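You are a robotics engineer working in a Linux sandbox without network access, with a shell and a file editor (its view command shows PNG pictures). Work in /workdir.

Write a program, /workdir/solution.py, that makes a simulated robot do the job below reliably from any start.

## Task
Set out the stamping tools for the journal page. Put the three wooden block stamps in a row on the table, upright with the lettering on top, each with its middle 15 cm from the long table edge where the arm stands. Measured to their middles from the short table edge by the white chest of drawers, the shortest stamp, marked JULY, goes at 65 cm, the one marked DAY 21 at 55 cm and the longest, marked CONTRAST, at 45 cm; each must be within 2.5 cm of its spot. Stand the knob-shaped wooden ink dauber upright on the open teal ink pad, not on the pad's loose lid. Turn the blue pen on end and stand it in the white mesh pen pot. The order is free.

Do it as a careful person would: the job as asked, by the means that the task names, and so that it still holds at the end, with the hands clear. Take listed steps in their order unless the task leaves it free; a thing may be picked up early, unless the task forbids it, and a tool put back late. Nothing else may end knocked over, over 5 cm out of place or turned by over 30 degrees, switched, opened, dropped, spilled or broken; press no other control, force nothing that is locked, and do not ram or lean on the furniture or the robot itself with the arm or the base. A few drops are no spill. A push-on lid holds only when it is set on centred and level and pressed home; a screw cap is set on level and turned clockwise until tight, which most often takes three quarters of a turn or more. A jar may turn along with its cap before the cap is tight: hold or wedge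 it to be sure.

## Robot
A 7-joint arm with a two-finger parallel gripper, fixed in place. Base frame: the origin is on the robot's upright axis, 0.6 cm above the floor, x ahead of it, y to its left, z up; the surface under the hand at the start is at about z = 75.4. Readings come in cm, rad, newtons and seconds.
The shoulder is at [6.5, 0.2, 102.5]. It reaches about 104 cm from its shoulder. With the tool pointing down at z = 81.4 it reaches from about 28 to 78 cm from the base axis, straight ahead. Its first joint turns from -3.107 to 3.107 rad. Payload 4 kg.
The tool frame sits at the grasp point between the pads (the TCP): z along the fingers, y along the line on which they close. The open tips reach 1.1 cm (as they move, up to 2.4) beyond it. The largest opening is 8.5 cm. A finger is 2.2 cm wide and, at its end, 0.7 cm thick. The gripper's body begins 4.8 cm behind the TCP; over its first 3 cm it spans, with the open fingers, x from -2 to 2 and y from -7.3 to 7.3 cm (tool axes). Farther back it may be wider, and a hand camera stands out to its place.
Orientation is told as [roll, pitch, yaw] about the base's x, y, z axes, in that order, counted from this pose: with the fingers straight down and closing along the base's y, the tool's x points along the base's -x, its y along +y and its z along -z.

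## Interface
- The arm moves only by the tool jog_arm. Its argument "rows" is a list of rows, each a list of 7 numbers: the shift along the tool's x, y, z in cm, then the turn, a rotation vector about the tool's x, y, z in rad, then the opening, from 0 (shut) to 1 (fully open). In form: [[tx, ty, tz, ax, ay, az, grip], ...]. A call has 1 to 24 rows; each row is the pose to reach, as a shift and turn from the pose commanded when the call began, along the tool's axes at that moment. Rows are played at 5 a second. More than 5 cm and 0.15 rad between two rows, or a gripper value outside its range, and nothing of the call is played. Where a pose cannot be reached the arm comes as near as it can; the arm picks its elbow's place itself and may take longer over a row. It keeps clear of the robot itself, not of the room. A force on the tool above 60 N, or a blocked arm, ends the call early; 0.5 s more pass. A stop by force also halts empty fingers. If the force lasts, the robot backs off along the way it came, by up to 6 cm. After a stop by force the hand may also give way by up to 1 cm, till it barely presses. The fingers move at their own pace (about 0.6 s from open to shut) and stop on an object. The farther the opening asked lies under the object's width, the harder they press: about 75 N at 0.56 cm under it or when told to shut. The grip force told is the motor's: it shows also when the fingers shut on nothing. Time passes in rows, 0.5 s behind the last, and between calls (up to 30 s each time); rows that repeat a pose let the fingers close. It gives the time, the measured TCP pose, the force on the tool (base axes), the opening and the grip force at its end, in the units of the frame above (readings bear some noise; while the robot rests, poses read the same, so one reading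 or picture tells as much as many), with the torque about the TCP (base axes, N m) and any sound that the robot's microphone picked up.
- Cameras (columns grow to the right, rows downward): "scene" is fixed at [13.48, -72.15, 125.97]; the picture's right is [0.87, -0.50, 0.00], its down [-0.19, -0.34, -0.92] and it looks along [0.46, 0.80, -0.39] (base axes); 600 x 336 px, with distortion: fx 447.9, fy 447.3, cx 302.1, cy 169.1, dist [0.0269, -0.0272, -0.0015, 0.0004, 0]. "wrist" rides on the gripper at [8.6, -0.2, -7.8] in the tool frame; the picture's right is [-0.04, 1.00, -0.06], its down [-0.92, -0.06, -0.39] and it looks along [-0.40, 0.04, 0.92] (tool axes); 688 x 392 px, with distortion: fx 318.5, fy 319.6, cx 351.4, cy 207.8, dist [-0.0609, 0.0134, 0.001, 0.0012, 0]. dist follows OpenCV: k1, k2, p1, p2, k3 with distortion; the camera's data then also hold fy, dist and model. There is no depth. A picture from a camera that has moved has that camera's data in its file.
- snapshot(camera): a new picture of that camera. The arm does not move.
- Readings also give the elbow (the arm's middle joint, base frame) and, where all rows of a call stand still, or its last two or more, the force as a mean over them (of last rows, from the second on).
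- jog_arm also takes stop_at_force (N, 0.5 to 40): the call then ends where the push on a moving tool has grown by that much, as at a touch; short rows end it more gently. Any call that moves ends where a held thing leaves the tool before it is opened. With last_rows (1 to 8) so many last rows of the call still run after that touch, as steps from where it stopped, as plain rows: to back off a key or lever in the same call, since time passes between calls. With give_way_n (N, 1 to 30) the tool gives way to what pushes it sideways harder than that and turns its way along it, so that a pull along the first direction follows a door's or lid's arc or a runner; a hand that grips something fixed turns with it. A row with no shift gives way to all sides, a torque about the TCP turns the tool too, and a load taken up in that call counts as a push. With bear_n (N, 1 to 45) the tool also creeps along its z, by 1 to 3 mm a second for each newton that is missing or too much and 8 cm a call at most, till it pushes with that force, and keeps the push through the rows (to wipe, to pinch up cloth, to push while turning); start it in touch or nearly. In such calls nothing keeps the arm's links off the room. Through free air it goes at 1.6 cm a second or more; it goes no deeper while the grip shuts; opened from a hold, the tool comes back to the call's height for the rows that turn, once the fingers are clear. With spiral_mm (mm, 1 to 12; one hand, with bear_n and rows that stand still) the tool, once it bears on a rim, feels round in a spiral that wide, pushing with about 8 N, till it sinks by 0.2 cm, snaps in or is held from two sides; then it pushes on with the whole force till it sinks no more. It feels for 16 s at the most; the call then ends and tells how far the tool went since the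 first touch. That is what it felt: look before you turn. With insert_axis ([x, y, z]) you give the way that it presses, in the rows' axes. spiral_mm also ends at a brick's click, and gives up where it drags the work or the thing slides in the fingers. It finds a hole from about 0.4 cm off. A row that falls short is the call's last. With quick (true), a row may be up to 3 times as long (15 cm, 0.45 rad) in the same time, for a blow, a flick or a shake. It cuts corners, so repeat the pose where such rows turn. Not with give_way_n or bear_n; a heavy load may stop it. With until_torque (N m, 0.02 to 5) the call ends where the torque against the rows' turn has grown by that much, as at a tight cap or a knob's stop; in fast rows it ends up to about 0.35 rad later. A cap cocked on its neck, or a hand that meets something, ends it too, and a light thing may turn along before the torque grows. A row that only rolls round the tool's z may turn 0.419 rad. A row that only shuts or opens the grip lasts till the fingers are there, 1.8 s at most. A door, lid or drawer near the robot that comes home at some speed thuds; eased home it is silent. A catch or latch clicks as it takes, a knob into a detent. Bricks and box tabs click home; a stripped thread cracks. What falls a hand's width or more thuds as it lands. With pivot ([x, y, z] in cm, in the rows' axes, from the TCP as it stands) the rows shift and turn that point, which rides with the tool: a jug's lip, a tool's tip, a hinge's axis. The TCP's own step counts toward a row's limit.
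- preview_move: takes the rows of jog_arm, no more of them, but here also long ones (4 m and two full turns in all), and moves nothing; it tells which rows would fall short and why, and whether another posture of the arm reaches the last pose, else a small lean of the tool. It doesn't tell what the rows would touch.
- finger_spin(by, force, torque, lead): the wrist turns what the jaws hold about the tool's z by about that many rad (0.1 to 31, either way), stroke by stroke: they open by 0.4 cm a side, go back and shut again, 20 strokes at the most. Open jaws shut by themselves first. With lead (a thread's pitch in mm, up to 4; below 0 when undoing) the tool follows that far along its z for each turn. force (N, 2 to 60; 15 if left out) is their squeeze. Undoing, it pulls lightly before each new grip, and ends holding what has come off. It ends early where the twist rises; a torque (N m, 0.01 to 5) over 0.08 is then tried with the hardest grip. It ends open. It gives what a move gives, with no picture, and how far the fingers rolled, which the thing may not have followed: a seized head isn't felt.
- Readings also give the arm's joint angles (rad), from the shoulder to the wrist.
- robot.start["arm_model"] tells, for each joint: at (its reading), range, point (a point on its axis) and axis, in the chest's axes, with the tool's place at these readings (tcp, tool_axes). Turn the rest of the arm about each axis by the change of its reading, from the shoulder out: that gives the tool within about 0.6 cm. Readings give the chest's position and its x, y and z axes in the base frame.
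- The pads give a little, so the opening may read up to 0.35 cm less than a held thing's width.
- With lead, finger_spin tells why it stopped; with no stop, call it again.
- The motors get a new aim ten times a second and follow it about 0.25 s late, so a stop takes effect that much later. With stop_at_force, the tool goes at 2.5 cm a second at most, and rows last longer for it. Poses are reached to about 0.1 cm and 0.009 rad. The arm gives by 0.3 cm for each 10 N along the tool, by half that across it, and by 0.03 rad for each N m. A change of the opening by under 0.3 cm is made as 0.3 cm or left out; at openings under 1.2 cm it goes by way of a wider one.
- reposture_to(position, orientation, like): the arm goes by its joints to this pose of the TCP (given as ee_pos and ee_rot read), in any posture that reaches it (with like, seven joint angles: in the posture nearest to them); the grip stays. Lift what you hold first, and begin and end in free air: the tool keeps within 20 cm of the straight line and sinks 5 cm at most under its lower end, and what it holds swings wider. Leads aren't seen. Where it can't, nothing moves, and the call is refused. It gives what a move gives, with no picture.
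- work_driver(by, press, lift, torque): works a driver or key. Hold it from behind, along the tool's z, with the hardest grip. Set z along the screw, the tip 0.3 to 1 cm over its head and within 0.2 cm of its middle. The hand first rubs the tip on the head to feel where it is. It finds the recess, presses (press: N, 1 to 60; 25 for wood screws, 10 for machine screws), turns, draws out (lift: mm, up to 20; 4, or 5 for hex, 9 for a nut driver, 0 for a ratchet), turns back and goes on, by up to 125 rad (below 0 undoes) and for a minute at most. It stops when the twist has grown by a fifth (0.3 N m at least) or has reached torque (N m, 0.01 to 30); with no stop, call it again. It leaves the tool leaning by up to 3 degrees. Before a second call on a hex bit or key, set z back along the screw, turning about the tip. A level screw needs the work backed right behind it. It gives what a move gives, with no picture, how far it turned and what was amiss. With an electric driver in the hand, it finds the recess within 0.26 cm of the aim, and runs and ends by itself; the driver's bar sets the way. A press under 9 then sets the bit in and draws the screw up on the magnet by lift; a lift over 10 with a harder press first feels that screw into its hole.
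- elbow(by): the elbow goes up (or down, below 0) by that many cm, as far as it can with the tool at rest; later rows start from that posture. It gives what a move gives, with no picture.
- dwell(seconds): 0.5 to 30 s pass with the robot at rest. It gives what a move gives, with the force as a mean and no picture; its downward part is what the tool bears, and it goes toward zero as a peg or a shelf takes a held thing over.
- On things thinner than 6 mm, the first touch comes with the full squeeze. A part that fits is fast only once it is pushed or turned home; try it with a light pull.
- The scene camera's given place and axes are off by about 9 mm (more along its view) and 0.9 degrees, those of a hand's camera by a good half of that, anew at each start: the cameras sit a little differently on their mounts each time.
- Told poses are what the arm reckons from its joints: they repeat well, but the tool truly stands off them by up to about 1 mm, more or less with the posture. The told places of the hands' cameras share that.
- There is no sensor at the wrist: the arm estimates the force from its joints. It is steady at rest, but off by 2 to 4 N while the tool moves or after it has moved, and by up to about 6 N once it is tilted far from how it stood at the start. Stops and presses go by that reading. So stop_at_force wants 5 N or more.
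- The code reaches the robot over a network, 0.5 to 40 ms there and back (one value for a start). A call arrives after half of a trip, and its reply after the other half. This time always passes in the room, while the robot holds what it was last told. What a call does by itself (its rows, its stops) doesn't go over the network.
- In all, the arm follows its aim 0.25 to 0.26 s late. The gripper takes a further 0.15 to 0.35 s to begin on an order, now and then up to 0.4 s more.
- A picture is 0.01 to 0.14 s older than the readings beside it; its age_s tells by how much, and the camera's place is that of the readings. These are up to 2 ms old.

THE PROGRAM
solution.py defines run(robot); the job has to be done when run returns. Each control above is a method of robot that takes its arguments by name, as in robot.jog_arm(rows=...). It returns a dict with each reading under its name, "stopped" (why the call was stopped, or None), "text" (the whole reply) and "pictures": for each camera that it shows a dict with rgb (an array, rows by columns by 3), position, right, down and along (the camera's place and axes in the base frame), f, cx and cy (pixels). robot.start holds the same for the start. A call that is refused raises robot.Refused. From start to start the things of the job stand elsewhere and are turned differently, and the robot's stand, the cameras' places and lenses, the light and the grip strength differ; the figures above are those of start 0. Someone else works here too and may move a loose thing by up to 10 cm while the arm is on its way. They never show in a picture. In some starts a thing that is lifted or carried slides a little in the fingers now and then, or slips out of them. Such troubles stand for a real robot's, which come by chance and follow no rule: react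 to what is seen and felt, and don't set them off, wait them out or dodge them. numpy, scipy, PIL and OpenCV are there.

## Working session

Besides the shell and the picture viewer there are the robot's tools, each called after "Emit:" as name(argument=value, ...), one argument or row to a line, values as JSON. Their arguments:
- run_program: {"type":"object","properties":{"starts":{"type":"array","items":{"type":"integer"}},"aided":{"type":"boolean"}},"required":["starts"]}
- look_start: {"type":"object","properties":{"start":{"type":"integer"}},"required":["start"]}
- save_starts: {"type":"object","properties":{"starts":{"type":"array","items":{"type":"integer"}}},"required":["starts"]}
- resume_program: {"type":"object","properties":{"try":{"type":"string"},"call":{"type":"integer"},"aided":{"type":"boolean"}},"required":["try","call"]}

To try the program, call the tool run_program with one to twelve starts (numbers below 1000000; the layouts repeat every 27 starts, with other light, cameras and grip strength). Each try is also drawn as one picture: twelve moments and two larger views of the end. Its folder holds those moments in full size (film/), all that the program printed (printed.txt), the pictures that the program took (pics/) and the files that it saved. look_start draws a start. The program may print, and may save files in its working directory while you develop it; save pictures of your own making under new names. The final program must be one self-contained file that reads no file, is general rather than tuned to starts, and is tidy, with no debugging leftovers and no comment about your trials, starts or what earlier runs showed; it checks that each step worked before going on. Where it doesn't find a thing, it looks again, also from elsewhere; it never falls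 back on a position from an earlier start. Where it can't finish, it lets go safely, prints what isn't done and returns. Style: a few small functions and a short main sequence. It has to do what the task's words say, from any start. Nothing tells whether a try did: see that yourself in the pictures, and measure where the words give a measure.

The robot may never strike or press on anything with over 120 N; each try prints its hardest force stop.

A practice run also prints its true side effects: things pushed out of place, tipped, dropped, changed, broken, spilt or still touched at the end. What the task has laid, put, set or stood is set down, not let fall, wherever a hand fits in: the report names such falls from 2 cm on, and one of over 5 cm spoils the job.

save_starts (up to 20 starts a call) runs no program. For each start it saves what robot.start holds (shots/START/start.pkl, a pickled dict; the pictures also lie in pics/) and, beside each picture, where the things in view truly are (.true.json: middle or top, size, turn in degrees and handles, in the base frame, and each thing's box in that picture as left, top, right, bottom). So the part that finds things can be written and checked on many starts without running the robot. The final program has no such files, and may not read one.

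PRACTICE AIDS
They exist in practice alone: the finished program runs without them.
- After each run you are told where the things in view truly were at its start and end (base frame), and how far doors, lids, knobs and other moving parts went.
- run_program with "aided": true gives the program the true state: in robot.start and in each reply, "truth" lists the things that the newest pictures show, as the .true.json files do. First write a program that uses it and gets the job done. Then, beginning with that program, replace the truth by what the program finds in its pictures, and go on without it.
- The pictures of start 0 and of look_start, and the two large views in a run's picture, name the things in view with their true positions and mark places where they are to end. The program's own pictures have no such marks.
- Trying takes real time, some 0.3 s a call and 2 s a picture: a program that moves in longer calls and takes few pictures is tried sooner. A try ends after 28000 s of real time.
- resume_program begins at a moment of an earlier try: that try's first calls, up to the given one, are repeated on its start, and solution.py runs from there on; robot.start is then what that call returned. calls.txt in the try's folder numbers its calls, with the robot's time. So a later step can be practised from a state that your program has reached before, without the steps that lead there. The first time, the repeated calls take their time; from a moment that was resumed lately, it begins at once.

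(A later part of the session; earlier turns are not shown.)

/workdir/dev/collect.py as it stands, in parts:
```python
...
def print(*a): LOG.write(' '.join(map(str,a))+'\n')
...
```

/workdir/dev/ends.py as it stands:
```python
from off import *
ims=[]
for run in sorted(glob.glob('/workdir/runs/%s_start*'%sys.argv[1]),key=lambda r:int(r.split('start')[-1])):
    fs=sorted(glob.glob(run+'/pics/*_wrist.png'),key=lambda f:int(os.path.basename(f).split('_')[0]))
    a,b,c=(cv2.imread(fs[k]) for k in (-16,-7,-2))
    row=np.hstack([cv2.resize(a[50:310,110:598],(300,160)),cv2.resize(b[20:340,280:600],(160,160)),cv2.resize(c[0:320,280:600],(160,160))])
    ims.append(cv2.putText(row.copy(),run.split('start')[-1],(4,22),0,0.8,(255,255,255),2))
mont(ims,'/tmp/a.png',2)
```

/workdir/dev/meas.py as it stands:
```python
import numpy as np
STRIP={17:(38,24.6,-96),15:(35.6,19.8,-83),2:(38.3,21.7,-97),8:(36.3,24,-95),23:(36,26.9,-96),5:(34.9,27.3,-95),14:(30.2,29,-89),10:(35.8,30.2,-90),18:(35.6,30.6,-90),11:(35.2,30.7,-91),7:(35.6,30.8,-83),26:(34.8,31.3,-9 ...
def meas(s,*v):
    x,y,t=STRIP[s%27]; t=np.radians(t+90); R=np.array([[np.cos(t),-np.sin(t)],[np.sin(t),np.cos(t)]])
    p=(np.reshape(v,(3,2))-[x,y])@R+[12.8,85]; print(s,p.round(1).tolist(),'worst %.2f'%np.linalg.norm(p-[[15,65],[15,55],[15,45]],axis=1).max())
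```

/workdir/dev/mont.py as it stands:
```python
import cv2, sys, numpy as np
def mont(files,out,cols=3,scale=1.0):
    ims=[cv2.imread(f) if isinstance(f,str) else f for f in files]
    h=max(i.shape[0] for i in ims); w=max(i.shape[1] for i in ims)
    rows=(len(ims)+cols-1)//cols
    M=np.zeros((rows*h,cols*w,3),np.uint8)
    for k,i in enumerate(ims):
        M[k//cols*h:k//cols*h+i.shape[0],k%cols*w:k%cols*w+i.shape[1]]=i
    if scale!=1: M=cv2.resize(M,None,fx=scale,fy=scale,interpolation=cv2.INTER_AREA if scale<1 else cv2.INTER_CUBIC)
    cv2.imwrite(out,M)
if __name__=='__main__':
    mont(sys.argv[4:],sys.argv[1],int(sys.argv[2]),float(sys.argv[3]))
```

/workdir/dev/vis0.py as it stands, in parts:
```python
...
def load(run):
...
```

Emit:
run_program(
  starts=[100,101,102,103,104,105,106,107,108,109],
)

```text
start 100: the program ran to its end; ended at 860 s after 519 calls; force stops 0; side effects: none; picture: runs/025_start100/film.png
truly, at the start (base frame, cm): rubber stamp middle [77.6, -15.5, 76.7], turned -38.0 degrees; craft table front strip top [39.2, 41.3, 75.5], turned -88.0 degrees; rubber stamp middle [78.3, 7.5, 76.7], turned -83.0 degrees; rubber stamp middle [79.2, -2.0, 76.7], turned -95.0 degrees; ink dauber middle [61.3, 25.9, 79.1], turned 127.0 degrees; teal ink pad middle [90.0, 17.2, 76.5], turned 177.0 degrees; fineliner pen middle [64.2, 5.2, 75.9], turned 95.0 degrees; pen pot middle [39.6, -13.1, 80.4], turned -40.0 degrees
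truly, at the end (base frame, cm): rubber stamp middle [42.2, 21.4, 76.7], turned 92.0 degrees; craft table front strip top [39.2, 41.3, 75.5], turned -88.0 degrees; rubber stamp middle [42.6, 11.4, 76.7], turned -88.0 degrees; rubber stamp middle [42.9, 1.4, 76.7], turned -88.0 degrees; ink dauber middle [89.8, 17.2, 80.5], turned 114.0 degrees; teal ink pad middle [90.0, 17.2, 76.5], turned 177.0 degrees; fineliner pen middle [39.5, -12.9, 82.1], turned 1.0 degrees; pen pot middle [39.6, -13.1, 80.4], turned -40.0 degrees; pen cap middle [39.6, -12.9, 87.5], turned 1.0 degrees; chipboard tag middle [67.2, -14.1, 75.5], turned -29.0 degrees; chipboard tag middle [59.5, -3.0, 75.5], turned -79.0 degrees; sheet music scrap middle [65.0, -26.9, 75.5], its own corners [[58.8, -22.4, 75.5], [59.0, -31.9, 75.5], [71.1, -31.4, 75.5], [70.8, -22.0, 75.5]], 100% lying open; blotted tag middle [63.5, -36.8, 75.5], turned -88.0 degrees; fineliner pen middle [63.6, 8.8, 75.9], turned 90.0 degrees; pen cap middle [68.9, 8.9, 75.9], turned 90.0 degrees
truly, parts that move: white paint lid turns from 0 (shut) to 150 (open) degrees: -0 at the start, -0 to -0 on the way, -0 at the end; orange paint lid turns from 0 (shut) to 150 (open) degrees: -0 at the start, -0 to -0 on the way, -0 at the end; blue paint lid turns from 0 (shut) to 150 (open) degrees: 125 at the start, 125 to 125 on the way, 125 at the end; mint paint lid turns from 0 (shut) to 150 (open) degrees: -0 at the start, -0 to -0 on the way, -0 at the end; teal paint lid turns from 0 (shut) to 150 (open) degrees: -0 at the start, -0 to -0 on the way, -0 at the end; yellow paint lid turns from 0 (shut) to 150 (open) degrees: -0 at the start, -0 to -0 on the way, -0 at the end; pale blue paint lid turns from 0 (shut) to 150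 (open) degrees: -0 at the start, -0 to -0 on the way, -0 at the end; coral paint lid turns from 0 (shut) to 150 (open) degrees: -0 at the start, -0 to -0 on the way, -0 at the end
JULY: it was lost on the way; looking again
CONTRAST: it was lost on the way; looking again
All is set out.

start 101: the program ran to its end; ended at 747 s after 448 calls; force stops 0; side effects: none; picture: runs/025_start101/film.png
truly, at the start (base frame, cm): rubber stamp middle [72.4, -28.5, 76.6], turned -44.0 degrees; craft table front strip top [39.8, 31.8, 75.3], turned -94.0 degrees; rubber stamp middle [75.4, -5.6, 76.6], turned -89.0 degrees; rubber stamp middle [75.3, -15.1, 76.6], turned -101.0 degrees; ink dauber middle [57.0, 12.0, 78.9], turned -71.0 degrees; teal ink pad middle [87.9, 2.9, 76.4], turned 172.0 degrees; fineliner pen middle [61.1, -6.5, 75.8], turned 89.0 degrees; pen pot middle [46.1, -21.5, 80.2], turned 121.0 degrees; fineliner pen middle [60.8, -2.9, 75.8], turned 84.0 degrees; chipboard tag middle [62.3, -15.5, 75.4], turned -100.0 degrees; chipboard tag middle [57.6, -28.2, 75.4], turned -84.0 degrees; pen cap middle [66.4, -6.5, 75.8], turned 89.0 degrees; pen cap middle [66.1, -3.3, 75.8], turned 84.0 degrees
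truly, at the end (base frame, cm): rubber stamp middle [41.0, 11.6, 76.6], turned 86.0 degrees; craft table front strip top [39.8, 31.8, 75.3], turned -94.0 degrees; rubber stamp middle [40.2, 1.6, 76.6], turned -94.0 degrees; rubber stamp middle [39.6, -8.3, 76.6], turned -94.0 degrees; ink dauber middle [87.8, 2.9, 80.4], turned -82.0 degrees; teal ink pad middle [88.0, 2.9, 76.4], turned 172.0 degrees; fineliner pen middle [46.2, -21.5, 82.0], turned 10.0 degrees; pen pot middle [46.1, -21.5, 80.2], turned 121.0 degrees; pen cap middle [46.3, -21.5, 87.3], turned 10.0 degrees; chipboard tag middle [57.6, -28.2, 75.4], turned -84.0 degrees; chipboard tag middle [62.3, -15.5, 75.4], turned -100.0 degrees; sheet music scrap middle [58.7, -38.6, 75.3], its own corners [[53.0, -33.4, 75.3], [52.3, -42.9, 75.3], [64.3, -43.6, 75.3], [65.0, -34.2, 75.3]], 100% lying open; fineliner pen middle [60.8, -2.9, 75.8], turned 84.0 degrees; pen cap middle [66.1, -3.3, 75.8], turned 84.0 degrees; blotted tag middle [60.0, -49.2, 75.4], turned -98.0 degrees
truly, parts that move: white paint lid turns from 0 (shut) to 150 (open) degrees: -0 at the start, -0 to -0 on the way, -0 at the end; orange paint lid turns from 0 (shut) to 150 (open) degrees: -0 at the start, -0 to -0 on the way, -0 at the end; blue paint lid turns from 0 (shut) to 150 (open) degrees: 125 at the start, 125 to 125 on the way, 125 at the end; mint paint lid turns from 0 (shut) to 150 (open) degrees: -0 at the start, -0 to -0 on the way, -0 at the end; teal paint lid turns from 0 (shut) to 150 (open) degrees: -0 at the start, -0 to -0 on the way, -0 at the end; yellow paint lid turns from 0 (shut) to 150 (open) degrees: -0 at the start, -0 to -0 on the way, -0 at the end; heat tool switch turns from -12 (shut) to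 12 (open) degrees: -12 at the start, -12 to -12 on the way, -12 at the end; journal cover turns from 180 (shut) to 0 (open) degrees: 0.1 at the start, 0.1 to 0.1 on the way, 0.1 at the end
All is set out.

start 102: the program ran to its end; ended at 823 s after 495 calls; force stops 0; side effects: none; picture: runs/025_start102/film.png
truly, at the start (base frame, cm): rubber stamp middle [70.2, -14.2, 78.1], turned -38.0 degrees; craft table front strip top [32.0, 42.7, 76.8], turned -88.0 degrees; rubber stamp middle [71.0, 8.9, 78.1], turned -83.0 degrees; rubber stamp middle [71.8, -0.6, 78.1], turned -95.0 degrees; ink dauber middle [70.9, 28.1, 80.4], turned 13.0 degrees; teal ink pad middle [82.7, 18.5, 77.8], turned 177.0 degrees; fineliner pen middle [56.8, 6.6, 77.3], turned 95.0 degrees; pen pot middle [28.8, -37.5, 81.7], turned 109.0 degrees; white paint lid middle [52.6, 42.4, 78.8], turned to -0.0 degrees (shut 0.0, open 150.0); fineliner pen middle [56.2, 10.2, 77.3], turned 90.0 degrees; orange paint lid middle [52.4, 45.4, 78.8], turned to -0.0 degrees (shut 0.0, open 150.0); pen cap middle [61.6, 10.3, 77.3], turned 90.0 degrees; blue paint lid middle [54.4, 48.5, 79.6], turned to 125.0 degrees (shut 0.0, open 150.0); doodle page middle [66.8, 40.6, 79.2], its own corners [[55.7, 47.2, 79.2], [56.3, 32.9, 79.2], [78.1, 33.7, 79.2], [77.2, 48.7, 79.2]], 100% lying open; pen cap middle [62.2, 7.1, 77.3], turned 95.0 degrees; junk journal middle [67.2, 41.3, 78.4], turned -88.0 degrees
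truly, at the end (base frame, cm): rubber stamp middle [35.1, 22.6, 78.1], turned 92.0 degrees; craft table front strip top [32.0, 42.7, 76.8], turned -88.0 degrees; rubber stamp middle [35.4, 12.6, 78.1], turned -90.0 degrees; rubber stamp middle [35.7, 2.6, 78.1], turned -88.0 degrees; ink dauber middle [82.8, 18.6, 81.9], turned 3.0 degrees; teal ink pad middle [82.8, 18.5, 77.8], turned 177.0 degrees; fineliner pen middle [28.7, -37.6, 83.5], turned -20.0 degrees; pen pot middle [28.8, -37.5, 81.7], turned 109.0 degrees; pen cap middle [28.8, -37.6, 88.8], turned -20.0 degrees; blotted tag middle [53.3, -35.9, 76.9], turned -87.0 degrees; sheet music scrap middle [57.6, -25.6, 76.8], its own corners [[51.4, -21.0, 76.8], [51.6, -30.5, 76.8], [63.7, -30.0, 76.8], [63.4, -20.6, 76.8]], 100% lying open; chipboard tag middle [59.5, -13.0, 76.9], turned -30.0 degrees; chipboard tag middle [55.8, -1.0, 76.9], turned -77.0 degrees
truly, parts that move: white paint lid turns from 0 (shut) to 150 (open) degrees: -0 at the start, -0 to -0 on the way, -0 at the end; orange paint lid turns from 0 (shut) to 150 (open) degrees: -0 at the start, -0 to -0 on the way, -0 at the end; blue paint lid turns from 0 (shut) to 150 (open) degrees: 125 at the start, 125 to 125 on the way, 125 at the end; mint paint lid turns from 0 (shut) to 150 (open) degrees: -0 at the start, -0 to -0 on the way, -0 at the end; teal paint lid turns from 0 (shut) to 150 (open) degrees: -0 at the start, -0 to -0 on the way, -0 at the end; yellow paint lid turns from 0 (shut) to 150 (open) degrees: -0 at the start, -0 to -0 on the way, -0 at the end; heat tool switch turns from -12 (shut) to 12 (open) degrees: -12 at the start, -12 to -12 on the way, -12 at the end; journal cover turns from 180 (shut) to 0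 (open) degrees: 0.1 at the start, 0.1 to 0.1 on the way, 0.1 at the end
DAY 21: it seems to have moved; looking again
DAY 21: it was lost on the way; looking again
All is set out.

start 103: the program ran to its end; ended at 898 s after 535 calls; force stops 0; side effects: none; picture: runs/025_start103/film.png
truly, at the start (base frame, cm): rubber stamp middle [70.6, -28.3, 76.3], turned -36.0 degrees; craft table front strip top [30.5, 27.3, 75.1], turned -86.0 degrees; rubber stamp middle [70.6, -5.2, 76.3], turned -81.0 degrees; rubber stamp middle [71.7, -14.7, 76.3], turned -93.0 degrees; ink dauber middle [68.4, 9.1, 78.7], turned 105.0 degrees; teal ink pad middle [82.0, 4.8, 76.1], turned 179.0 degrees; fineliner pen middle [56.5, -8.0, 75.5], turned 97.0 degrees; pen pot middle [27.4, -49.3, 80.0], turned -37.0 degrees; chipboard tag middle [55.1, -30.1, 75.1], turned -92.0 degrees; sheet music scrap middle [58.3, -40.1, 75.1], its own corners [[52.0, -35.7, 75.1], [52.5, -45.2, 75.1], [64.6, -44.3, 75.1], [64.0, -35.0, 75.1]], 100% lying open
truly, at the end (base frame, cm): rubber stamp middle [34.3, 7.4, 76.3], turned -87.0 degrees; craft table front strip top [30.5, 27.3, 75.1], turned -86.0 degrees; rubber stamp middle [34.9, -2.5, 76.3], turned -87.0 degrees; rubber stamp middle [35.5, -12.5, 76.3], turned -87.0 degrees; ink dauber middle [81.8, 4.3, 80.1], turned 100.0 degrees; teal ink pad middle [82.0, 4.8, 76.1], turned 179.0 degrees; fineliner pen middle [27.2, -49.1, 81.7], turned -28.0 degrees; pen pot middle [27.4, -49.3, 80.0], turned -37.0 degrees; chipboard tag middle [55.1, -30.1, 75.1], turned -92.0 degrees; chipboard tag middle [60.0, -20.6, 75.1], turned -108.0 degrees; pen cap middle [27.3, -49.1, 87.1], turned -28.0 degrees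; sheet music scrap middle [58.3, -40.1, 75.1], its own corners [[52.0, -35.7, 75.1], [52.5, -45.2, 75.1], [64.6, -44.3, 75.1], [64.0, -35.0, 75.1]], 100% lying open; fineliner pen middle [55.8, -4.4, 75.5], turned 92.0 degrees; pen cap middle [61.2, -4.2, 75.5], turned 92.0 degrees; blotted tag middle [63.1, -50.2, 75.1], turned -95.0 degrees
truly, parts that move: white paint lid turns from 0 (shut) to 150 (open) degrees: -0 at the start, -0 to -0 on the way, -0 at the end; orange paint lid turns from 0 (shut) to 150 (open) degrees: -0 at the start, -0 to -0 on the way, -0 at the end; blue paint lid turns from 0 (shut) to 150 (open) degrees: 125 at the start, 125 to 125 on the way, 125 at the end; mint paint lid turns from 0 (shut) to 150 (open) degrees: -0 at the start, -0 to -0 on the way, -0 at the end; journal cover turns from 180 (shut) to 0 (open) degrees: 0.1 at the start, 0.1 to 0.1 on the way, 0.1 at the end; teal paint lid turns from 0 (shut) to 150 (open) degrees: -0 at the start, -0 to -0 on the way, -0 at the end; yellow paint lid turns from 0 (shut) to 150 (open) degrees: -0 at the start, -0 to -0 on the way, -0 at the end; heat tool switch turns from -12 (shut) to 12 (open) degrees: -12 at the start, -12 to -12 on the way, -12 at the end
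CONTRAST: it was lost on the way; looking again
All is set out.

start 104: the program ran to its end; ended at 738 s after 445 calls; force stops 0; side effects: none; picture: runs/025_start104/film.png
truly, at the start (base frame, cm): rubber stamp middle [66.5, -34.4, 76.6], turned -46.0 degrees; craft table front strip top [36.0, 26.9, 75.4], turned -96.0 degrees; rubber stamp middle [70.3, -11.7, 76.6], turned -91.0 degrees; rubber stamp middle [69.8, -21.2, 76.6], turned -103.0 degrees; ink dauber middle [50.6, 1.6, 78.9], turned 130.0 degrees; teal ink pad middle [83.1, -3.6, 76.4], turned 170.0 degrees; fineliner pen middle [55.9, -12.1, 75.8], turned 87.0 degrees; pen pot middle [30.5, -53.3, 80.2], turned 105.0 degrees; white paint lid middle [56.4, 24.0, 77.3], turned to -0.0 degrees (shut 0.0, open 150.0); orange paint lid middle [56.6, 26.9, 77.3], turned to -0.0 degrees (shut 0.0, open 150.0); fineliner pen middle [55.8, -8.4, 75.8], turned 82.0 degrees; blue paint lid middle [59.0, 29.7, 78.2], turned to 125.0 degrees (shut 0.0, open 150.0); pen cap middle [61.1, -9.1, 75.8], turned 82.0 degrees; mint paint lid middle [57.1, 32.9, 77.3], turned to -0.0 degrees (shut 0.0, open 150.0); bright paint strip middle [57.1, 31.4, 76.4], turned -96.0 degrees; doodle page middle [70.3, 20.3, 77.7], its own corners [[60.1, 28.3, 77.7], [58.8, 14.1, 77.7], [80.5, 12.0, 77.7], [81.7, 27.0, 77.7]], 100% lying open
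truly, at the end (base frame, cm): rubber stamp middle [36.4, 6.7, 76.6], turned -95.0 degrees; rubber stamp middle [35.4, -3.3, 76.6], turned -96.0 degrees; rubber stamp middle [34.5, -13.2, 76.6], turned -95.0 degrees; ink dauber middle [83.0, -3.5, 80.4], turned 125.0 degrees; teal ink pad middle [83.1, -3.6, 76.4], turned 170.0 degrees; fineliner pen middle [30.3, -53.0, 82.0], turned -6.0 degrees; pen pot middle [30.5, -53.3, 80.2], turned 105.0 degrees; chipboard tag middle [53.0, -19.9, 75.4], turned -107.0 degrees; chipboard tag middle [56.8, -30.3, 75.4], turned -112.0 degrees; sheet music scrap middle [52.5, -44.1, 75.4], its own corners [[47.0, -38.7, 75.4], [45.9, -48.2, 75.4], [58.0, -49.3, 75.4], [58.9, -39.9, 75.4]], 100% lying open; pen cap middle [30.4, -52.9, 87.4], turned -6.0 degrees; fineliner pen middle [55.8, -8.4, 75.8], turned 82.0 degrees; pen cap middle [61.1, -9.1, 75.8], turned 82.0 degrees; blotted tag middle [51.5, -54.6, 75.4], turned -104.0 degrees
truly, parts that move: white paint lid turns from 0 (shut) to 150 (open) degrees: -0 at the start, -0 to -0 on the way, -0 at the end; orange paint lid turns from 0 (shut) to 150 (open) degrees: -0 at the start, -0 to -0 on the way, -0 at the end; blue paint lid turns from 0 (shut) to 150 (open) degrees: 125 at the start, 125 to 125 on the way, 125 at the end; mint paint lid turns from 0 (shut) to 150 (open) degrees: -0 at the start, -0 to -0 on the way, -0 at the end; teal paint lid turns from 0 (shut) to 150 (open) degrees: -0 at the start, -0 to -0 on the way, -0 at the end; yellow paint lid turns from 0 (shut) to 150 (open) degrees: -0 at the start, -0 to -0 on the way, -0 at the end; heat tool switch turns from -12 (shut) to 12 (open) degrees: -12 at the start, -12 to -12 on the way, -12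 at the end; pale blue paint lid turns from 0 (shut) to 150 (open) degrees: -0 at the start, -0 to -0 on the way, -0 at the end
All is set out.

start 105: the program ran to its end; ended at 763 s after 445 calls; force stops 0; side effects: none; picture: runs/025_start105/film.png
truly, at the start (base frame, cm): rubber stamp middle [67.8, -23.1, 78.1], turned -42.0 degrees; craft table front strip top [33.5, 36.3, 76.8], turned -92.0 degrees; rubber stamp middle [70.2, -0.1, 78.1], turned -87.0 degrees; rubber stamp middle [70.3, -9.7, 78.1], turned -99.0 degrees; ink dauber middle [67.6, 8.8, 80.4], turned 60.0 degrees; teal ink pad middle [82.5, 8.7, 77.8], turned 173.0 degrees; fineliner pen middle [55.9, -1.5, 77.3], turned 91.0 degrees; pen pot middle [38.7, -35.1, 81.7], turned -173.0 degrees; chipboard tag middle [51.8, -10.2, 76.9], turned -42.0 degrees; fineliner pen middle [55.5, 2.2, 77.3], turned 86.0 degrees
truly, at the end (base frame, cm): rubber stamp middle [35.2, 16.0, 78.1], turned 88.0 degrees; craft table front strip top [33.5, 36.3, 76.8], turned -92.0 degrees; rubber stamp middle [34.7, 6.1, 78.1], turned -93.0 degrees; rubber stamp middle [34.3, -3.9, 78.1], turned -92.0 degrees; ink dauber middle [81.6, 9.4, 81.9], turned 69.0 degrees; teal ink pad middle [82.5, 8.7, 77.8], turned 173.0 degrees; fineliner pen middle [38.8, -35.2, 83.5], turned -8.0 degrees; pen pot middle [38.7, -35.1, 81.7], turned -173.0 degrees; pen cap middle [38.9, -35.2, 88.8], turned -8.0 degrees; sheet music scrap middle [54.4, -33.6, 76.8], its own corners [[48.6, -28.6, 76.8], [48.1, -38.1, 76.8], [60.2, -38.4, 76.8], [60.5, -29.0, 76.8]], 100% lying open; chipboard tag middle [56.0, -21.5, 76.9], turned -81.0 degrees; chipboard tag middle [51.8, -10.2, 76.9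], turned -42.0 degrees; blotted tag middle [55.8, -42.4, 76.9], turned -94.0 degrees; fineliner pen middle [55.5, 2.2, 77.3], turned 86.0 degrees; pen cap middle [60.8, 1.9, 77.3], turned 86.0 degrees; heat tool switch middle [83.3, -35.2, 81.8], turned to -12.0 degrees (shut -12.0, open 12.0)
truly, parts that move: orange paint lid turns from 0 (shut) to 150 (open) degrees: -0 at the start, -0 to -0 on the way, -0 at the end; white paint lid turns from 0 (shut) to 150 (open) degrees: -0 at the start, -0 to -0 on the way, -0 at the end; mint paint lid turns from 0 (shut) to 150 (open) degrees: -0 at the start, -0 to -0 on the way, -0 at the end; blue paint lid turns from 0 (shut) to 150 (open) degrees: 125 at the start, 125 to 125 on the way, 125 at the end; teal paint lid turns from 0 (shut) to 150 (open) degrees: -0 at the start, -0 to -0 on the way, -0 at the end; yellow paint lid turns from 0 (shut) to 150 (open) degrees: -0 at the start, -0 to -0 on the way, -0 at the end; heat tool switch turns from -12 (shut) to 12 (open) degrees: -12 at the start, -12 to -12 on the way, -12 at the end; journal cover turns from 180 (shut) to 0 (open) degrees: 0.1 at the start, 0.1 to 0.1 on the way, 0.1 at the end
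dauber: it was lost on the way; looking again
All is set out.

start 106: the program ran to its end; ended at 818 s after 503 calls; force stops 0; side effects: none; picture: runs/025_start106/film.png
truly, at the start (base frame, cm): rubber stamp middle [72.3, -22.4, 78.2], turned -37.0 degrees; craft table front strip top [32.5, 33.4, 77.0], turned -87.0 degrees; rubber stamp middle [72.5, 0.7, 78.2], turned -82.0 degrees; rubber stamp middle [73.5, -8.8, 78.2], turned -94.0 degrees; ink dauber middle [65.9, 16.0, 80.6], turned 120.0 degrees; teal ink pad middle [83.9, 10.7, 78.0], turned 179.0 degrees; fineliner pen middle [58.4, -2.0, 77.4], turned 96.0 degrees; pen pot middle [34.8, -28.8, 81.9], turned 83.0 degrees; chipboard tag middle [56.5, -23.6, 77.1], turned -117.0 degrees; chipboard tag middle [60.4, -13.6, 77.1], turned -57.0 degrees; sheet music scrap middle [60.0, -34.1, 77.0], its own corners [[53.7, -29.7, 77.0], [54.2, -39.2, 77.0], [66.2, -38.4, 77.0], [65.7, -29.0, 77.0]], 100% lying open; fineliner pen middle [57.7, 1.6, 77.4], turned 91.0 degrees; pen cap middle [63.7, -1.3, 77.4], turned 96.0 degrees
truly, at the end (base frame, cm): rubber stamp middle [36.0, 13.5, 78.2], turned -87.0 degrees; craft table front strip top [32.5, 33.4, 77.0], turned -87.0 degrees; rubber stamp middle [36.7, 3.6, 78.2], turned -87.0 degrees; rubber stamp middle [37.3, -6.4, 78.2], turned -87.0 degrees; ink dauber middle [83.8, 10.6, 82.0], turned 113.0 degrees; teal ink pad middle [83.9, 10.7, 78.0], turned 179.0 degrees; fineliner pen middle [34.8, -28.7, 83.7], turned -24.0 degrees; pen pot middle [34.8, -28.8, 81.9], turned 83.0 degrees; pen cap middle [34.8, -28.8, 89.0], turned -24.0 degrees; chipboard tag middle [56.5, -23.6, 77.1], turned -117.0 degrees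; sheet music scrap middle [60.0, -34.1, 77.0], its own corners [[53.7, -29.7, 77.0], [54.2, -39.2, 77.0], [66.2, -38.4, 77.0], [65.7, -29.0, 77.0]], 100% lying open; chipboard tag middle [60.4, -13.6, 77.1], turned -57.0 degrees; blotted tag middle [67.7, -43.9, 77.1], turned -79.0 degrees; fineliner pen middle [57.7, 1.6, 77.4], turned 91.0 degrees; pen cap middle [63.0, 1.8, 77.4], turned 91.0 degrees
truly, parts that move: white paint lid turns from 0 (shut) to 150 (open) degrees: -0 at the start, -0 to -0 on the way, -0 at the end; journal cover turns from 180 (shut) to 0 (open) degrees: 0.1 at the start, 0.1 to 0.1 on the way, 0.1 at the end; mint paint lid turns from 0 (shut) to 150 (open) degrees: -0 at the start, -0 to -0 on the way, -0 at the end; orange paint lid turns from 0 (shut) to 150 (open) degrees: -0 at the start, -0 to -0 on the way, -0 at the end; teal paint lid turns from 0 (shut) to 150 (open) degrees: -0 at the start, -0 to -0 on the way, -0 at the end; blue paint lid turns from 0 (shut) to 150 (open) degrees: 125 at the start, 125 to 125 on the way, 125 at the end; yellow paint lid turns from 0 (shut) to 150 (open) degrees: -0 at the start, -0 to -0 on the way, -0 at the end; heat tool switch turns from -12 (shut) to 12 (open) degrees: -12 at the start, -12 to -12 on the way, -12 at the end
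JULY: it was lost on the way; looking again
All is set out.

start 107: the program ran to its end; ended at 775 s after 449 calls; force stops 0; side effects: none; picture: runs/025_start107/film.png
truly, at the start (base frame, cm): rubber stamp middle [69.9, -27.6, 77.2], turned -41.0 degrees; craft table front strip top [34.8, 31.3, 75.9], turned -91.0 degrees; rubber stamp middle [71.9, -4.6, 77.2], turned -86.0 degrees; rubber stamp middle [72.2, -14.1, 77.2], turned -98.0 degrees; ink dauber middle [51.5, 11.0, 79.5], turned 42.0 degrees; teal ink pad middle [84.1, 4.4, 77.0], turned 174.0 degrees; fineliner pen middle [57.7, -6.2, 76.4], turned 92.0 degrees; pen pot middle [43.8, -30.1, 80.8], turned 33.0 degrees; white paint lid middle [55.4, 29.9, 77.9], turned to -0.0 degrees (shut 0.0, open 150.0); orange paint lid middle [55.4, 32.9, 77.9], turned to -0.0 degrees (shut 0.0, open 150.0); blue paint lid middle [57.6, 35.8, 78.8], turned to 125.0 degrees (shut 0.0, open 150.0); mint paint lid middle [55.4, 38.8, 77.9], turned to -0.0 degrees (shut 0.0, open 150.0); bright paint strip middle [55.5, 37.3, 77.0], turned -91.0 degrees; teal paint lid middle [55.4, 41.8, 77.9], turned to -0.0 degrees (shut 0.0, open 150.0)
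truly, at the end (base frame, cm): rubber stamp middle [36.7, 11.1, 77.2], turned 88.0 degrees; rubber stamp middle [36.5, 1.1, 77.2], turned -91.0 degrees; rubber stamp middle [36.3, -8.9, 77.2], turned -91.0 degrees; ink dauber middle [84.2, 4.3, 81.0], turned 9.0 degrees; teal ink pad middle [84.2, 4.4, 77.0], turned 174.0 degrees; fineliner pen middle [44.0, -29.9, 82.6], turned 0.0 degrees; pen pot middle [43.8, -30.1, 80.8], turned 33.0 degrees; pen cap middle [44.1, -29.9, 88.0], turned 0.0 degrees; chipboard tag middle [59.5, -24.4, 76.0], turned -109.0 degrees; chipboard tag middle [55.2, -16.6, 76.0], turned -83.0 degrees; sheet music scrap middle [56.6, -38.3, 76.0], its own corners [[50.7, -33.4, 76.0], [50.4, -42.9, 76.0], [62.5, -43.1, 76.0], [62.7, -33.7, 76.0]], 100% lying open; blotted tag middle [58.4, -48.8, 76.0], turned -95.0 degrees; fineliner pen middle [57.2, -2.5, 76.4], turned 87.0 degrees; pen cap middle [62.6, -2.7, 76.4], turned 87.0 degrees
truly, parts that move: white paint lid turns from 0 (shut) to 150 (open) degrees: -0 at the start, -0 to -0 on the way, -0 at the end; orange paint lid turns from 0 (shut) to 150 (open) degrees: -0 at the start, -0 to -0 on the way, -0 at the end; blue paint lid turns from 0 (shut) to 150 (open) degrees: 125 at the start, 125 to 125 on the way, 125 at the end; mint paint lid turns from 0 (shut) to 150 (open) degrees: -0 at the start, -0 to -0 on the way, -0 at the end; teal paint lid turns from 0 (shut) to 150 (open) degrees: -0 at the start, -0 to -0 on the way, -0 at the end; yellow paint lid turns from 0 (shut) to 150 (open) degrees: -0 at the start, -0 to -0 on the way, -0 at the end; heat tool switch turns from -12 (shut) to 12 (open) degrees: -12 at the start, -12 to -12 on the way, -12 at the end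; journal cover turns from 180 (shut) to 0 (open) degrees: 0.1 at the start, 0.1 to 0.1 on the way, 0.1 at the end
All is set out.

start 108: the program ran to its end; ended at 737 s after 451 calls; force stops 0; side effects: none; picture: runs/025_start108/film.png
truly, at the start (base frame, cm): rubber stamp middle [76.5, -16.5, 76.6], turned -36.0 degrees; craft table front strip top [36.4, 39.1, 75.4], turned -86.0 degrees; rubber stamp middle [76.5, 6.6, 76.6], turned -81.0 degrees; rubber stamp middle [77.6, -2.9, 76.6], turned -93.0 degrees; ink dauber middle [59.2, 14.1, 79.0], turned 38.0 degrees; teal ink pad middle [87.9, 16.6, 76.4], turned 179.0 degrees; fineliner pen middle [62.5, 3.8, 75.9], turned 97.0 degrees; pen pot middle [48.2, -22.2, 80.3], turned -25.0 degrees
truly, at the end (base frame, cm): rubber stamp middle [40.2, 19.0, 76.6], turned 93.0 degrees; craft table front strip top [36.4, 39.1, 75.4], turned -86.0 degrees; rubber stamp middle [40.7, 9.1, 76.6], turned -87.0 degrees; rubber stamp middle [41.3, -0.9, 76.6], turned -88.0 degrees; ink dauber middle [87.9, 16.6, 80.4], turned 35.0 degrees; teal ink pad middle [87.9, 16.6, 76.4], turned 179.0 degrees; fineliner pen middle [48.4, -22.2, 82.1], turned 11.0 degrees; pen pot middle [48.2, -22.2, 80.3], turned -25.0 degrees; pen cap middle [48.4, -22.2, 87.4], turned 11.0 degrees; chipboard tag middle [61.8, -15.9, 75.5], turned -80.0 degrees; sheet music scrap middle [64.2, -28.3, 75.4], its own corners [[57.9, -23.9, 75.4], [58.4, -33.4, 75.4], [70.5, -32.5, 75.4], [69.9, -23.2, 75.4]], 100% lying open; chipboard tag middle [60.6, -6.3, 75.5], turned -116.0 degrees; blotted tag middle [66.9, -38.6, 75.5], turned -90.0 degrees; fineliner pen middle [61.7, 7.4, 75.9], turned 92.0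 degrees
truly, parts that move: white paint lid turns from 0 (shut) to 150 (open) degrees: -0 at the start, -0 to -0 on the way, -0 at the end; orange paint lid turns from 0 (shut) to 150 (open) degrees: -0 at the start, -0 to -0 on the way, -0 at the end; blue paint lid turns from 0 (shut) to 150 (open) degrees: 125 at the start, 125 to 125 on the way, 125 at the end; mint paint lid turns from 0 (shut) to 150 (open) degrees: -0 at the start, -0 to -0 on the way, -0 at the end; teal paint lid turns from 0 (shut) to 150 (open) degrees: -0 at the start, -0 to -0 on the way, -0 at the end; yellow paint lid turns from 0 (shut) to 150 (open) degrees: -0 at the start, -0 to -0 on the way, -0 at the end; heat tool switch turns from -12 (shut) to 12 (open) degrees: -12 at the start, -12 to -12 on the way, -12 at the end; journal cover turns from 180 (shut) to 0 (open) degrees: 0.1 at the start, 0.1 to 0.1 on the way, 0.1 at the end
All is set out.

start 109: the program ran to its end; ended at 760 s after 448 calls; force stops 0; side effects: none; picture: runs/025_start109/film.png
truly, at the start (base frame, cm): rubber stamp middle [69.9, -1.5, 76.5], turned -34.0 degrees; craft table front strip top [27.8, 52.6, 75.3], turned -84.0 degrees; rubber stamp middle [69.1, 21.5, 76.5], turned -79.0 degrees; rubber stamp middle [70.5, 12.1, 76.5], turned -91.0 degrees; ink dauber middle [58.2, 39.6, 78.9], turned 107.0 degrees; teal ink pad middle [80.1, 32.0, 76.3], turned -179.0 degrees; fineliner pen middle [55.1, 18.3, 75.7], turned 99.0 degrees; pen pot middle [35.8, -10.7, 80.2], turned -106.0 degrees; sheet music scrap middle [58.1, -13.7, 75.3], its own corners [[51.6, -9.6, 75.3], [52.5, -19.1, 75.3], [64.5, -17.8, 75.3], [63.6, -8.4, 75.3]], 100% lying open; blotted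 tag middle [65.2, -22.9, 75.3], turned -78.0 degrees; chipboard tag middle [60.8, 2.6, 75.3], turned -53.0 degrees; chipboard tag middle [50.8, 10.4, 75.3], turned -63.0 degrees
truly, at the end (base frame, cm): rubber stamp middle [32.2, 32.9, 76.5], turned 95.0 degrees; craft table front strip top [27.8, 52.6, 75.3], turned -84.0 degrees; rubber stamp middle [33.2, 22.8, 76.5], turned -84.0 degrees; rubber stamp middle [34.1, 12.9, 76.5], turned -84.0 degrees; ink dauber middle [80.1, 31.9, 80.3], turned 70.0 degrees; teal ink pad middle [80.2, 32.1, 76.3], turned -179.0 degrees; fineliner pen middle [35.7, -10.3, 81.9], turned 2.0 degrees; pen pot middle [35.8, -10.8, 80.2], turned -106.0 degrees; pen cap middle [35.8, -10.3, 87.3], turned 2.0 degrees; sheet music scrap middle [58.1, -13.7, 75.3], its own corners [[51.6, -9.6, 75.3], [52.5, -19.1, 75.3], [64.5, -17.8, 75.3], [63.6, -8.4, 75.3]], 100% lying open; blotted tag middle [65.2, -22.9, 75.3], turned -78.0 degrees; chipboard tag middle [60.8, 2.6, 75.3], turned -53.0 degrees; chipboard tag middle [50.8, 10.4, 75.3], turned -63.0 degrees; heat tool middle [85.8, -11.2, 77.6], turned 171.0 degrees
truly, parts that move: white paint lid turns from 0 (shut) to 150 (open) degrees: -0 at the start, -0 to -0 on the way, -0 at the end; orange paint lid turns from 0 (shut) to 150 (open) degrees: -0 at the start, -0 to -0 on the way, -0 at the end; blue paint lid turns from 0 (shut) to 150 (open) degrees: 125 at the start, 125 to 125 on the way, 125 at the end; mint paint lid turns from 0 (shut) to 150 (open) degrees: -0 at the start, -0 to -0 on the way, -0 at the end; teal paint lid turns from 0 (shut) to 150 (open) degrees: -0 at the start, -0 to -0 on the way, -0 at the end; heat tool switch turns from -12 (shut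) to 12 (open) degrees: -12 at the start, -12 to -12 on the way, -12 at the end; pale blue paint lid turns from 0 (shut) to 150 (open) degrees: -0 at the start, -0 to -0 on the way, -0 at the end; coral paint lid turns from 0 (shut) to 150 (open) degrees: -0 at the start, -0 to -0 on the way, -0 at the end
All is set out.
```

```bash
cd /workdir/dev && export OMP_NUM_THREADS=1 && sed -i 's/STRIP={/STRIP={22:(30.5,27.3,-86),/' meas.py && python3 - <<'EOF'
from meas import meas
meas(100,42.2,21.4,42.6,11.4,42.9,1.4);meas(101,41,11.6,40.2,1.6,39.6,-8.3);meas(102,35.1,22.6,35.4,12.6,35.7,2.6);meas(103,34.3,7.4,34.9,-2.5,35.5,-12.5);meas(104,36.4,6.7,35.4,-3.3,34.5,-13.2)
meas(105,35.2,16,34.7,6.1,34.3,-3.9);meas(106,36,13.5,36.7,3.6,37.3,-6.4);meas(107,36.7,11.1,36.5,1.1,36.3,-8.9);meas(108,40.2,19,40.7,9.1,41.3,-.9);meas(109,32.2,32.9,33.2,22.8,34.1,12.9)
EOF
python3 ends.py 025 && cat > t105.py <<'EOF'
from off import *
run='025_start105'
files=sorted(glob.glob(f'/workdir/runs/{run}/pics/*_wrist.json'),key=lambda f:int(os.path.basename(f).split('_')[0]))[1:]
eyes=np.array([json.load(open(f))['position'] for f in files]); eyes[:,2]-=76.8
calls=[l.split() for l in open(f'/workdir/runs/{run}/calls.txt')]; snaps=[k for k,c in enumerate(calls) if c[3]=='snapshot']
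low=[i for i in range(72,95) if eyes[i,2]<24]; print([(i,eyes[i]) for i in low]); i=low[-1]
print([c[0]+':'+c[1]+c[3][0] for c in calls[snaps[i]:snaps[i+1]]])
mont([files[k][:-4]+'png' for k in (i,i+1,i+3,i+5)],'/tmp/b.png',2)
EOF
python3 t105.py; cd .. && cmp solution.py runs/025_start100/solution.py && echo "same as tried"; grep -nE "open\(|truth|pickle|imwrite|imread|trial|debug|TODO|start [0-9]" solution.py; grep -n "print(" solution.py
```

```text
100 [[15.1, 65.0], [15.2, 55.0], [15.1, 45.0]] worst 0.15
101 [[15.4, 64.9], [15.3, 54.9], [15.4, 45.0]] worst 0.41
102 [[15.2, 64.8], [15.1, 54.8], [15.1, 44.8]] worst 0.28
103 [[15.2, 64.9], [15.1, 55.0], [15.0, 44.9]] worst 0.23
104 [[15.3, 65.0], [15.4, 54.9], [15.5, 45.0]] worst 0.50
105 [[15.2, 64.8], [15.1, 54.9], [15.0, 44.9]] worst 0.31
106 [[15.3, 64.9], [15.4, 55.0], [15.5, 45.0]] worst 0.51
107 [[15.1, 64.8], [15.0, 54.8], [15.0, 44.8]] worst 0.17
108 [[15.2, 64.7], [15.0, 54.8], [14.9, 44.8]] worst 0.37
109 [[15.1, 64.9], [15.1, 54.8], [14.9, 44.9]] worst 0.21
[(80, array([69.92,  9.62, 20.32])), (81, array([69.93,  9.51, 16.76]))]
['286:491.6s', '287:493.4j', '288:496.5j', '289:498.1j', '290:502.6d', '291:504.4j', '292:505.5d']
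same as tried
1109:            print(f"{name}: {setback}; looking again")
1135:            print(f"Stopped: {trouble}")
1138:    print("\n".join(f"Not done: {name}, as {why}" for name, why in undone.items()) or "All is set out.")
```

View /tmp/a.png

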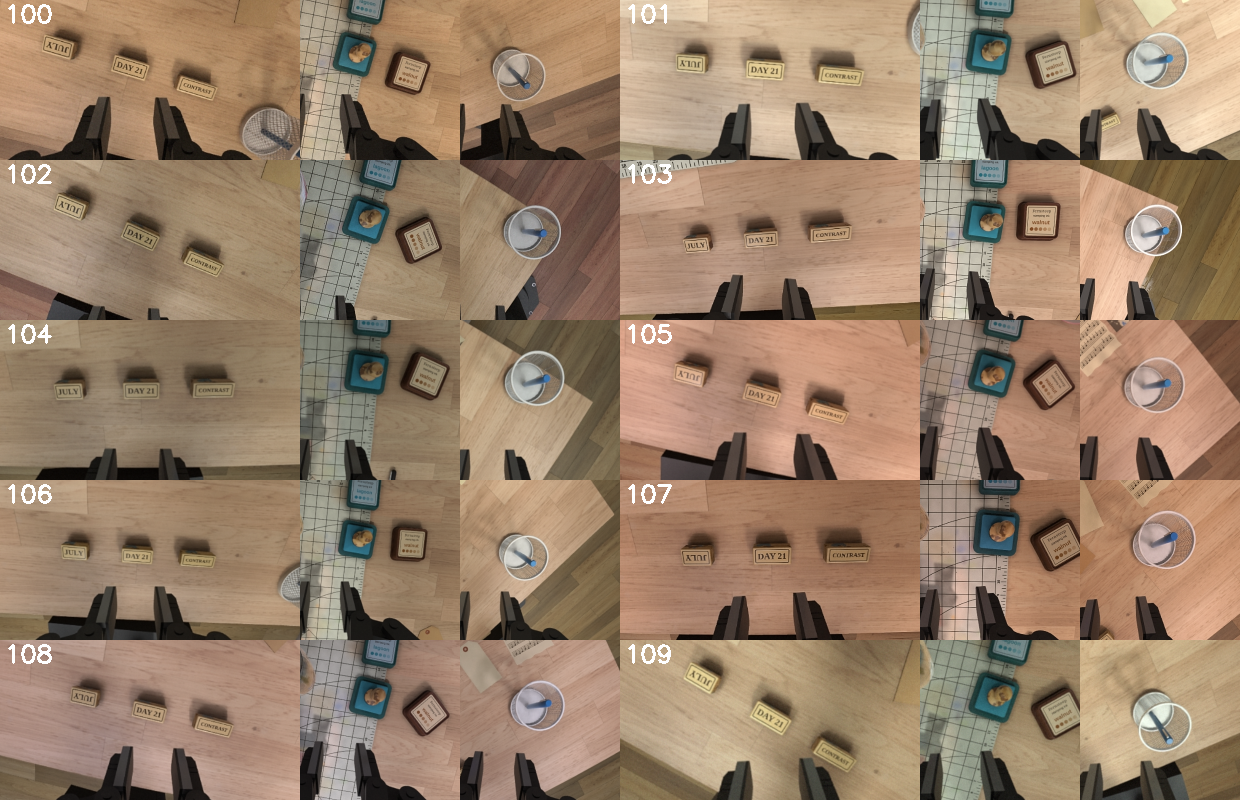

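View /tmp/b.png

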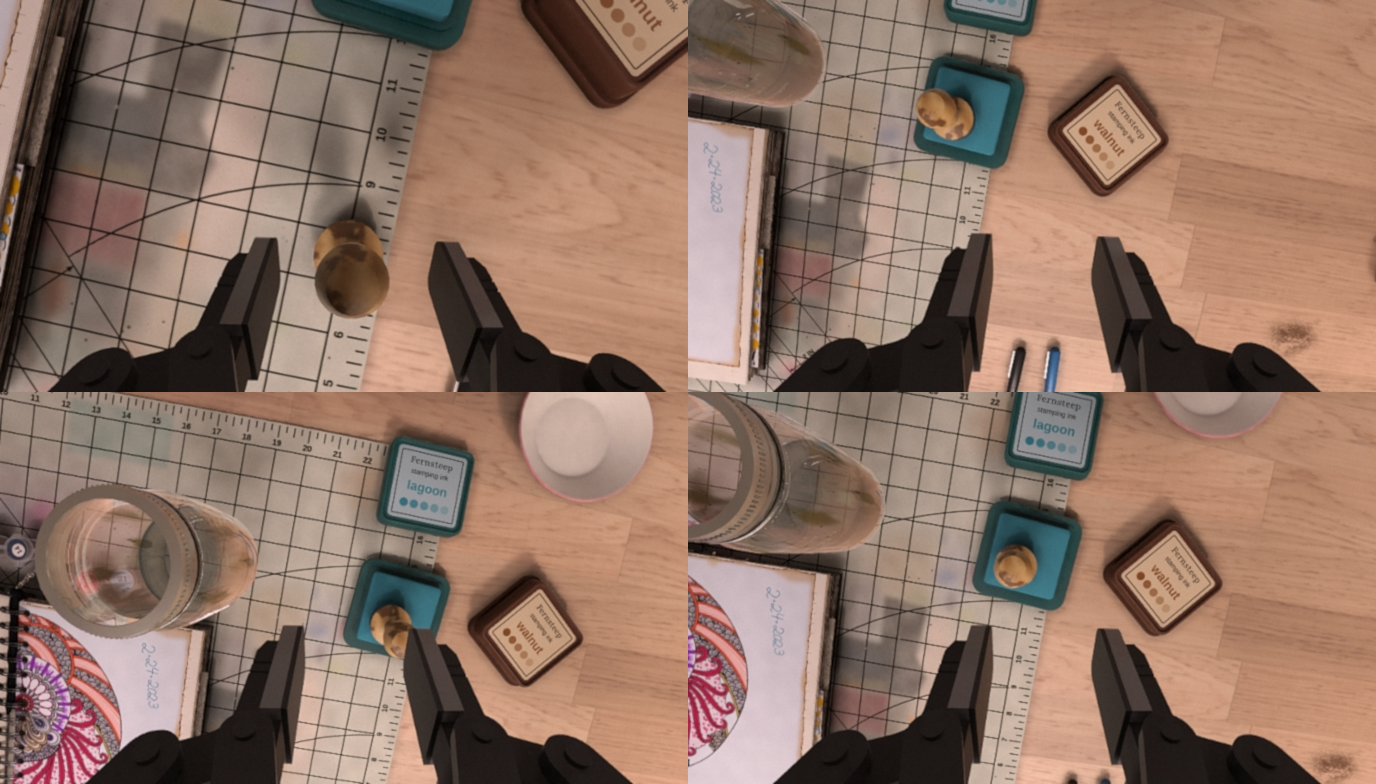

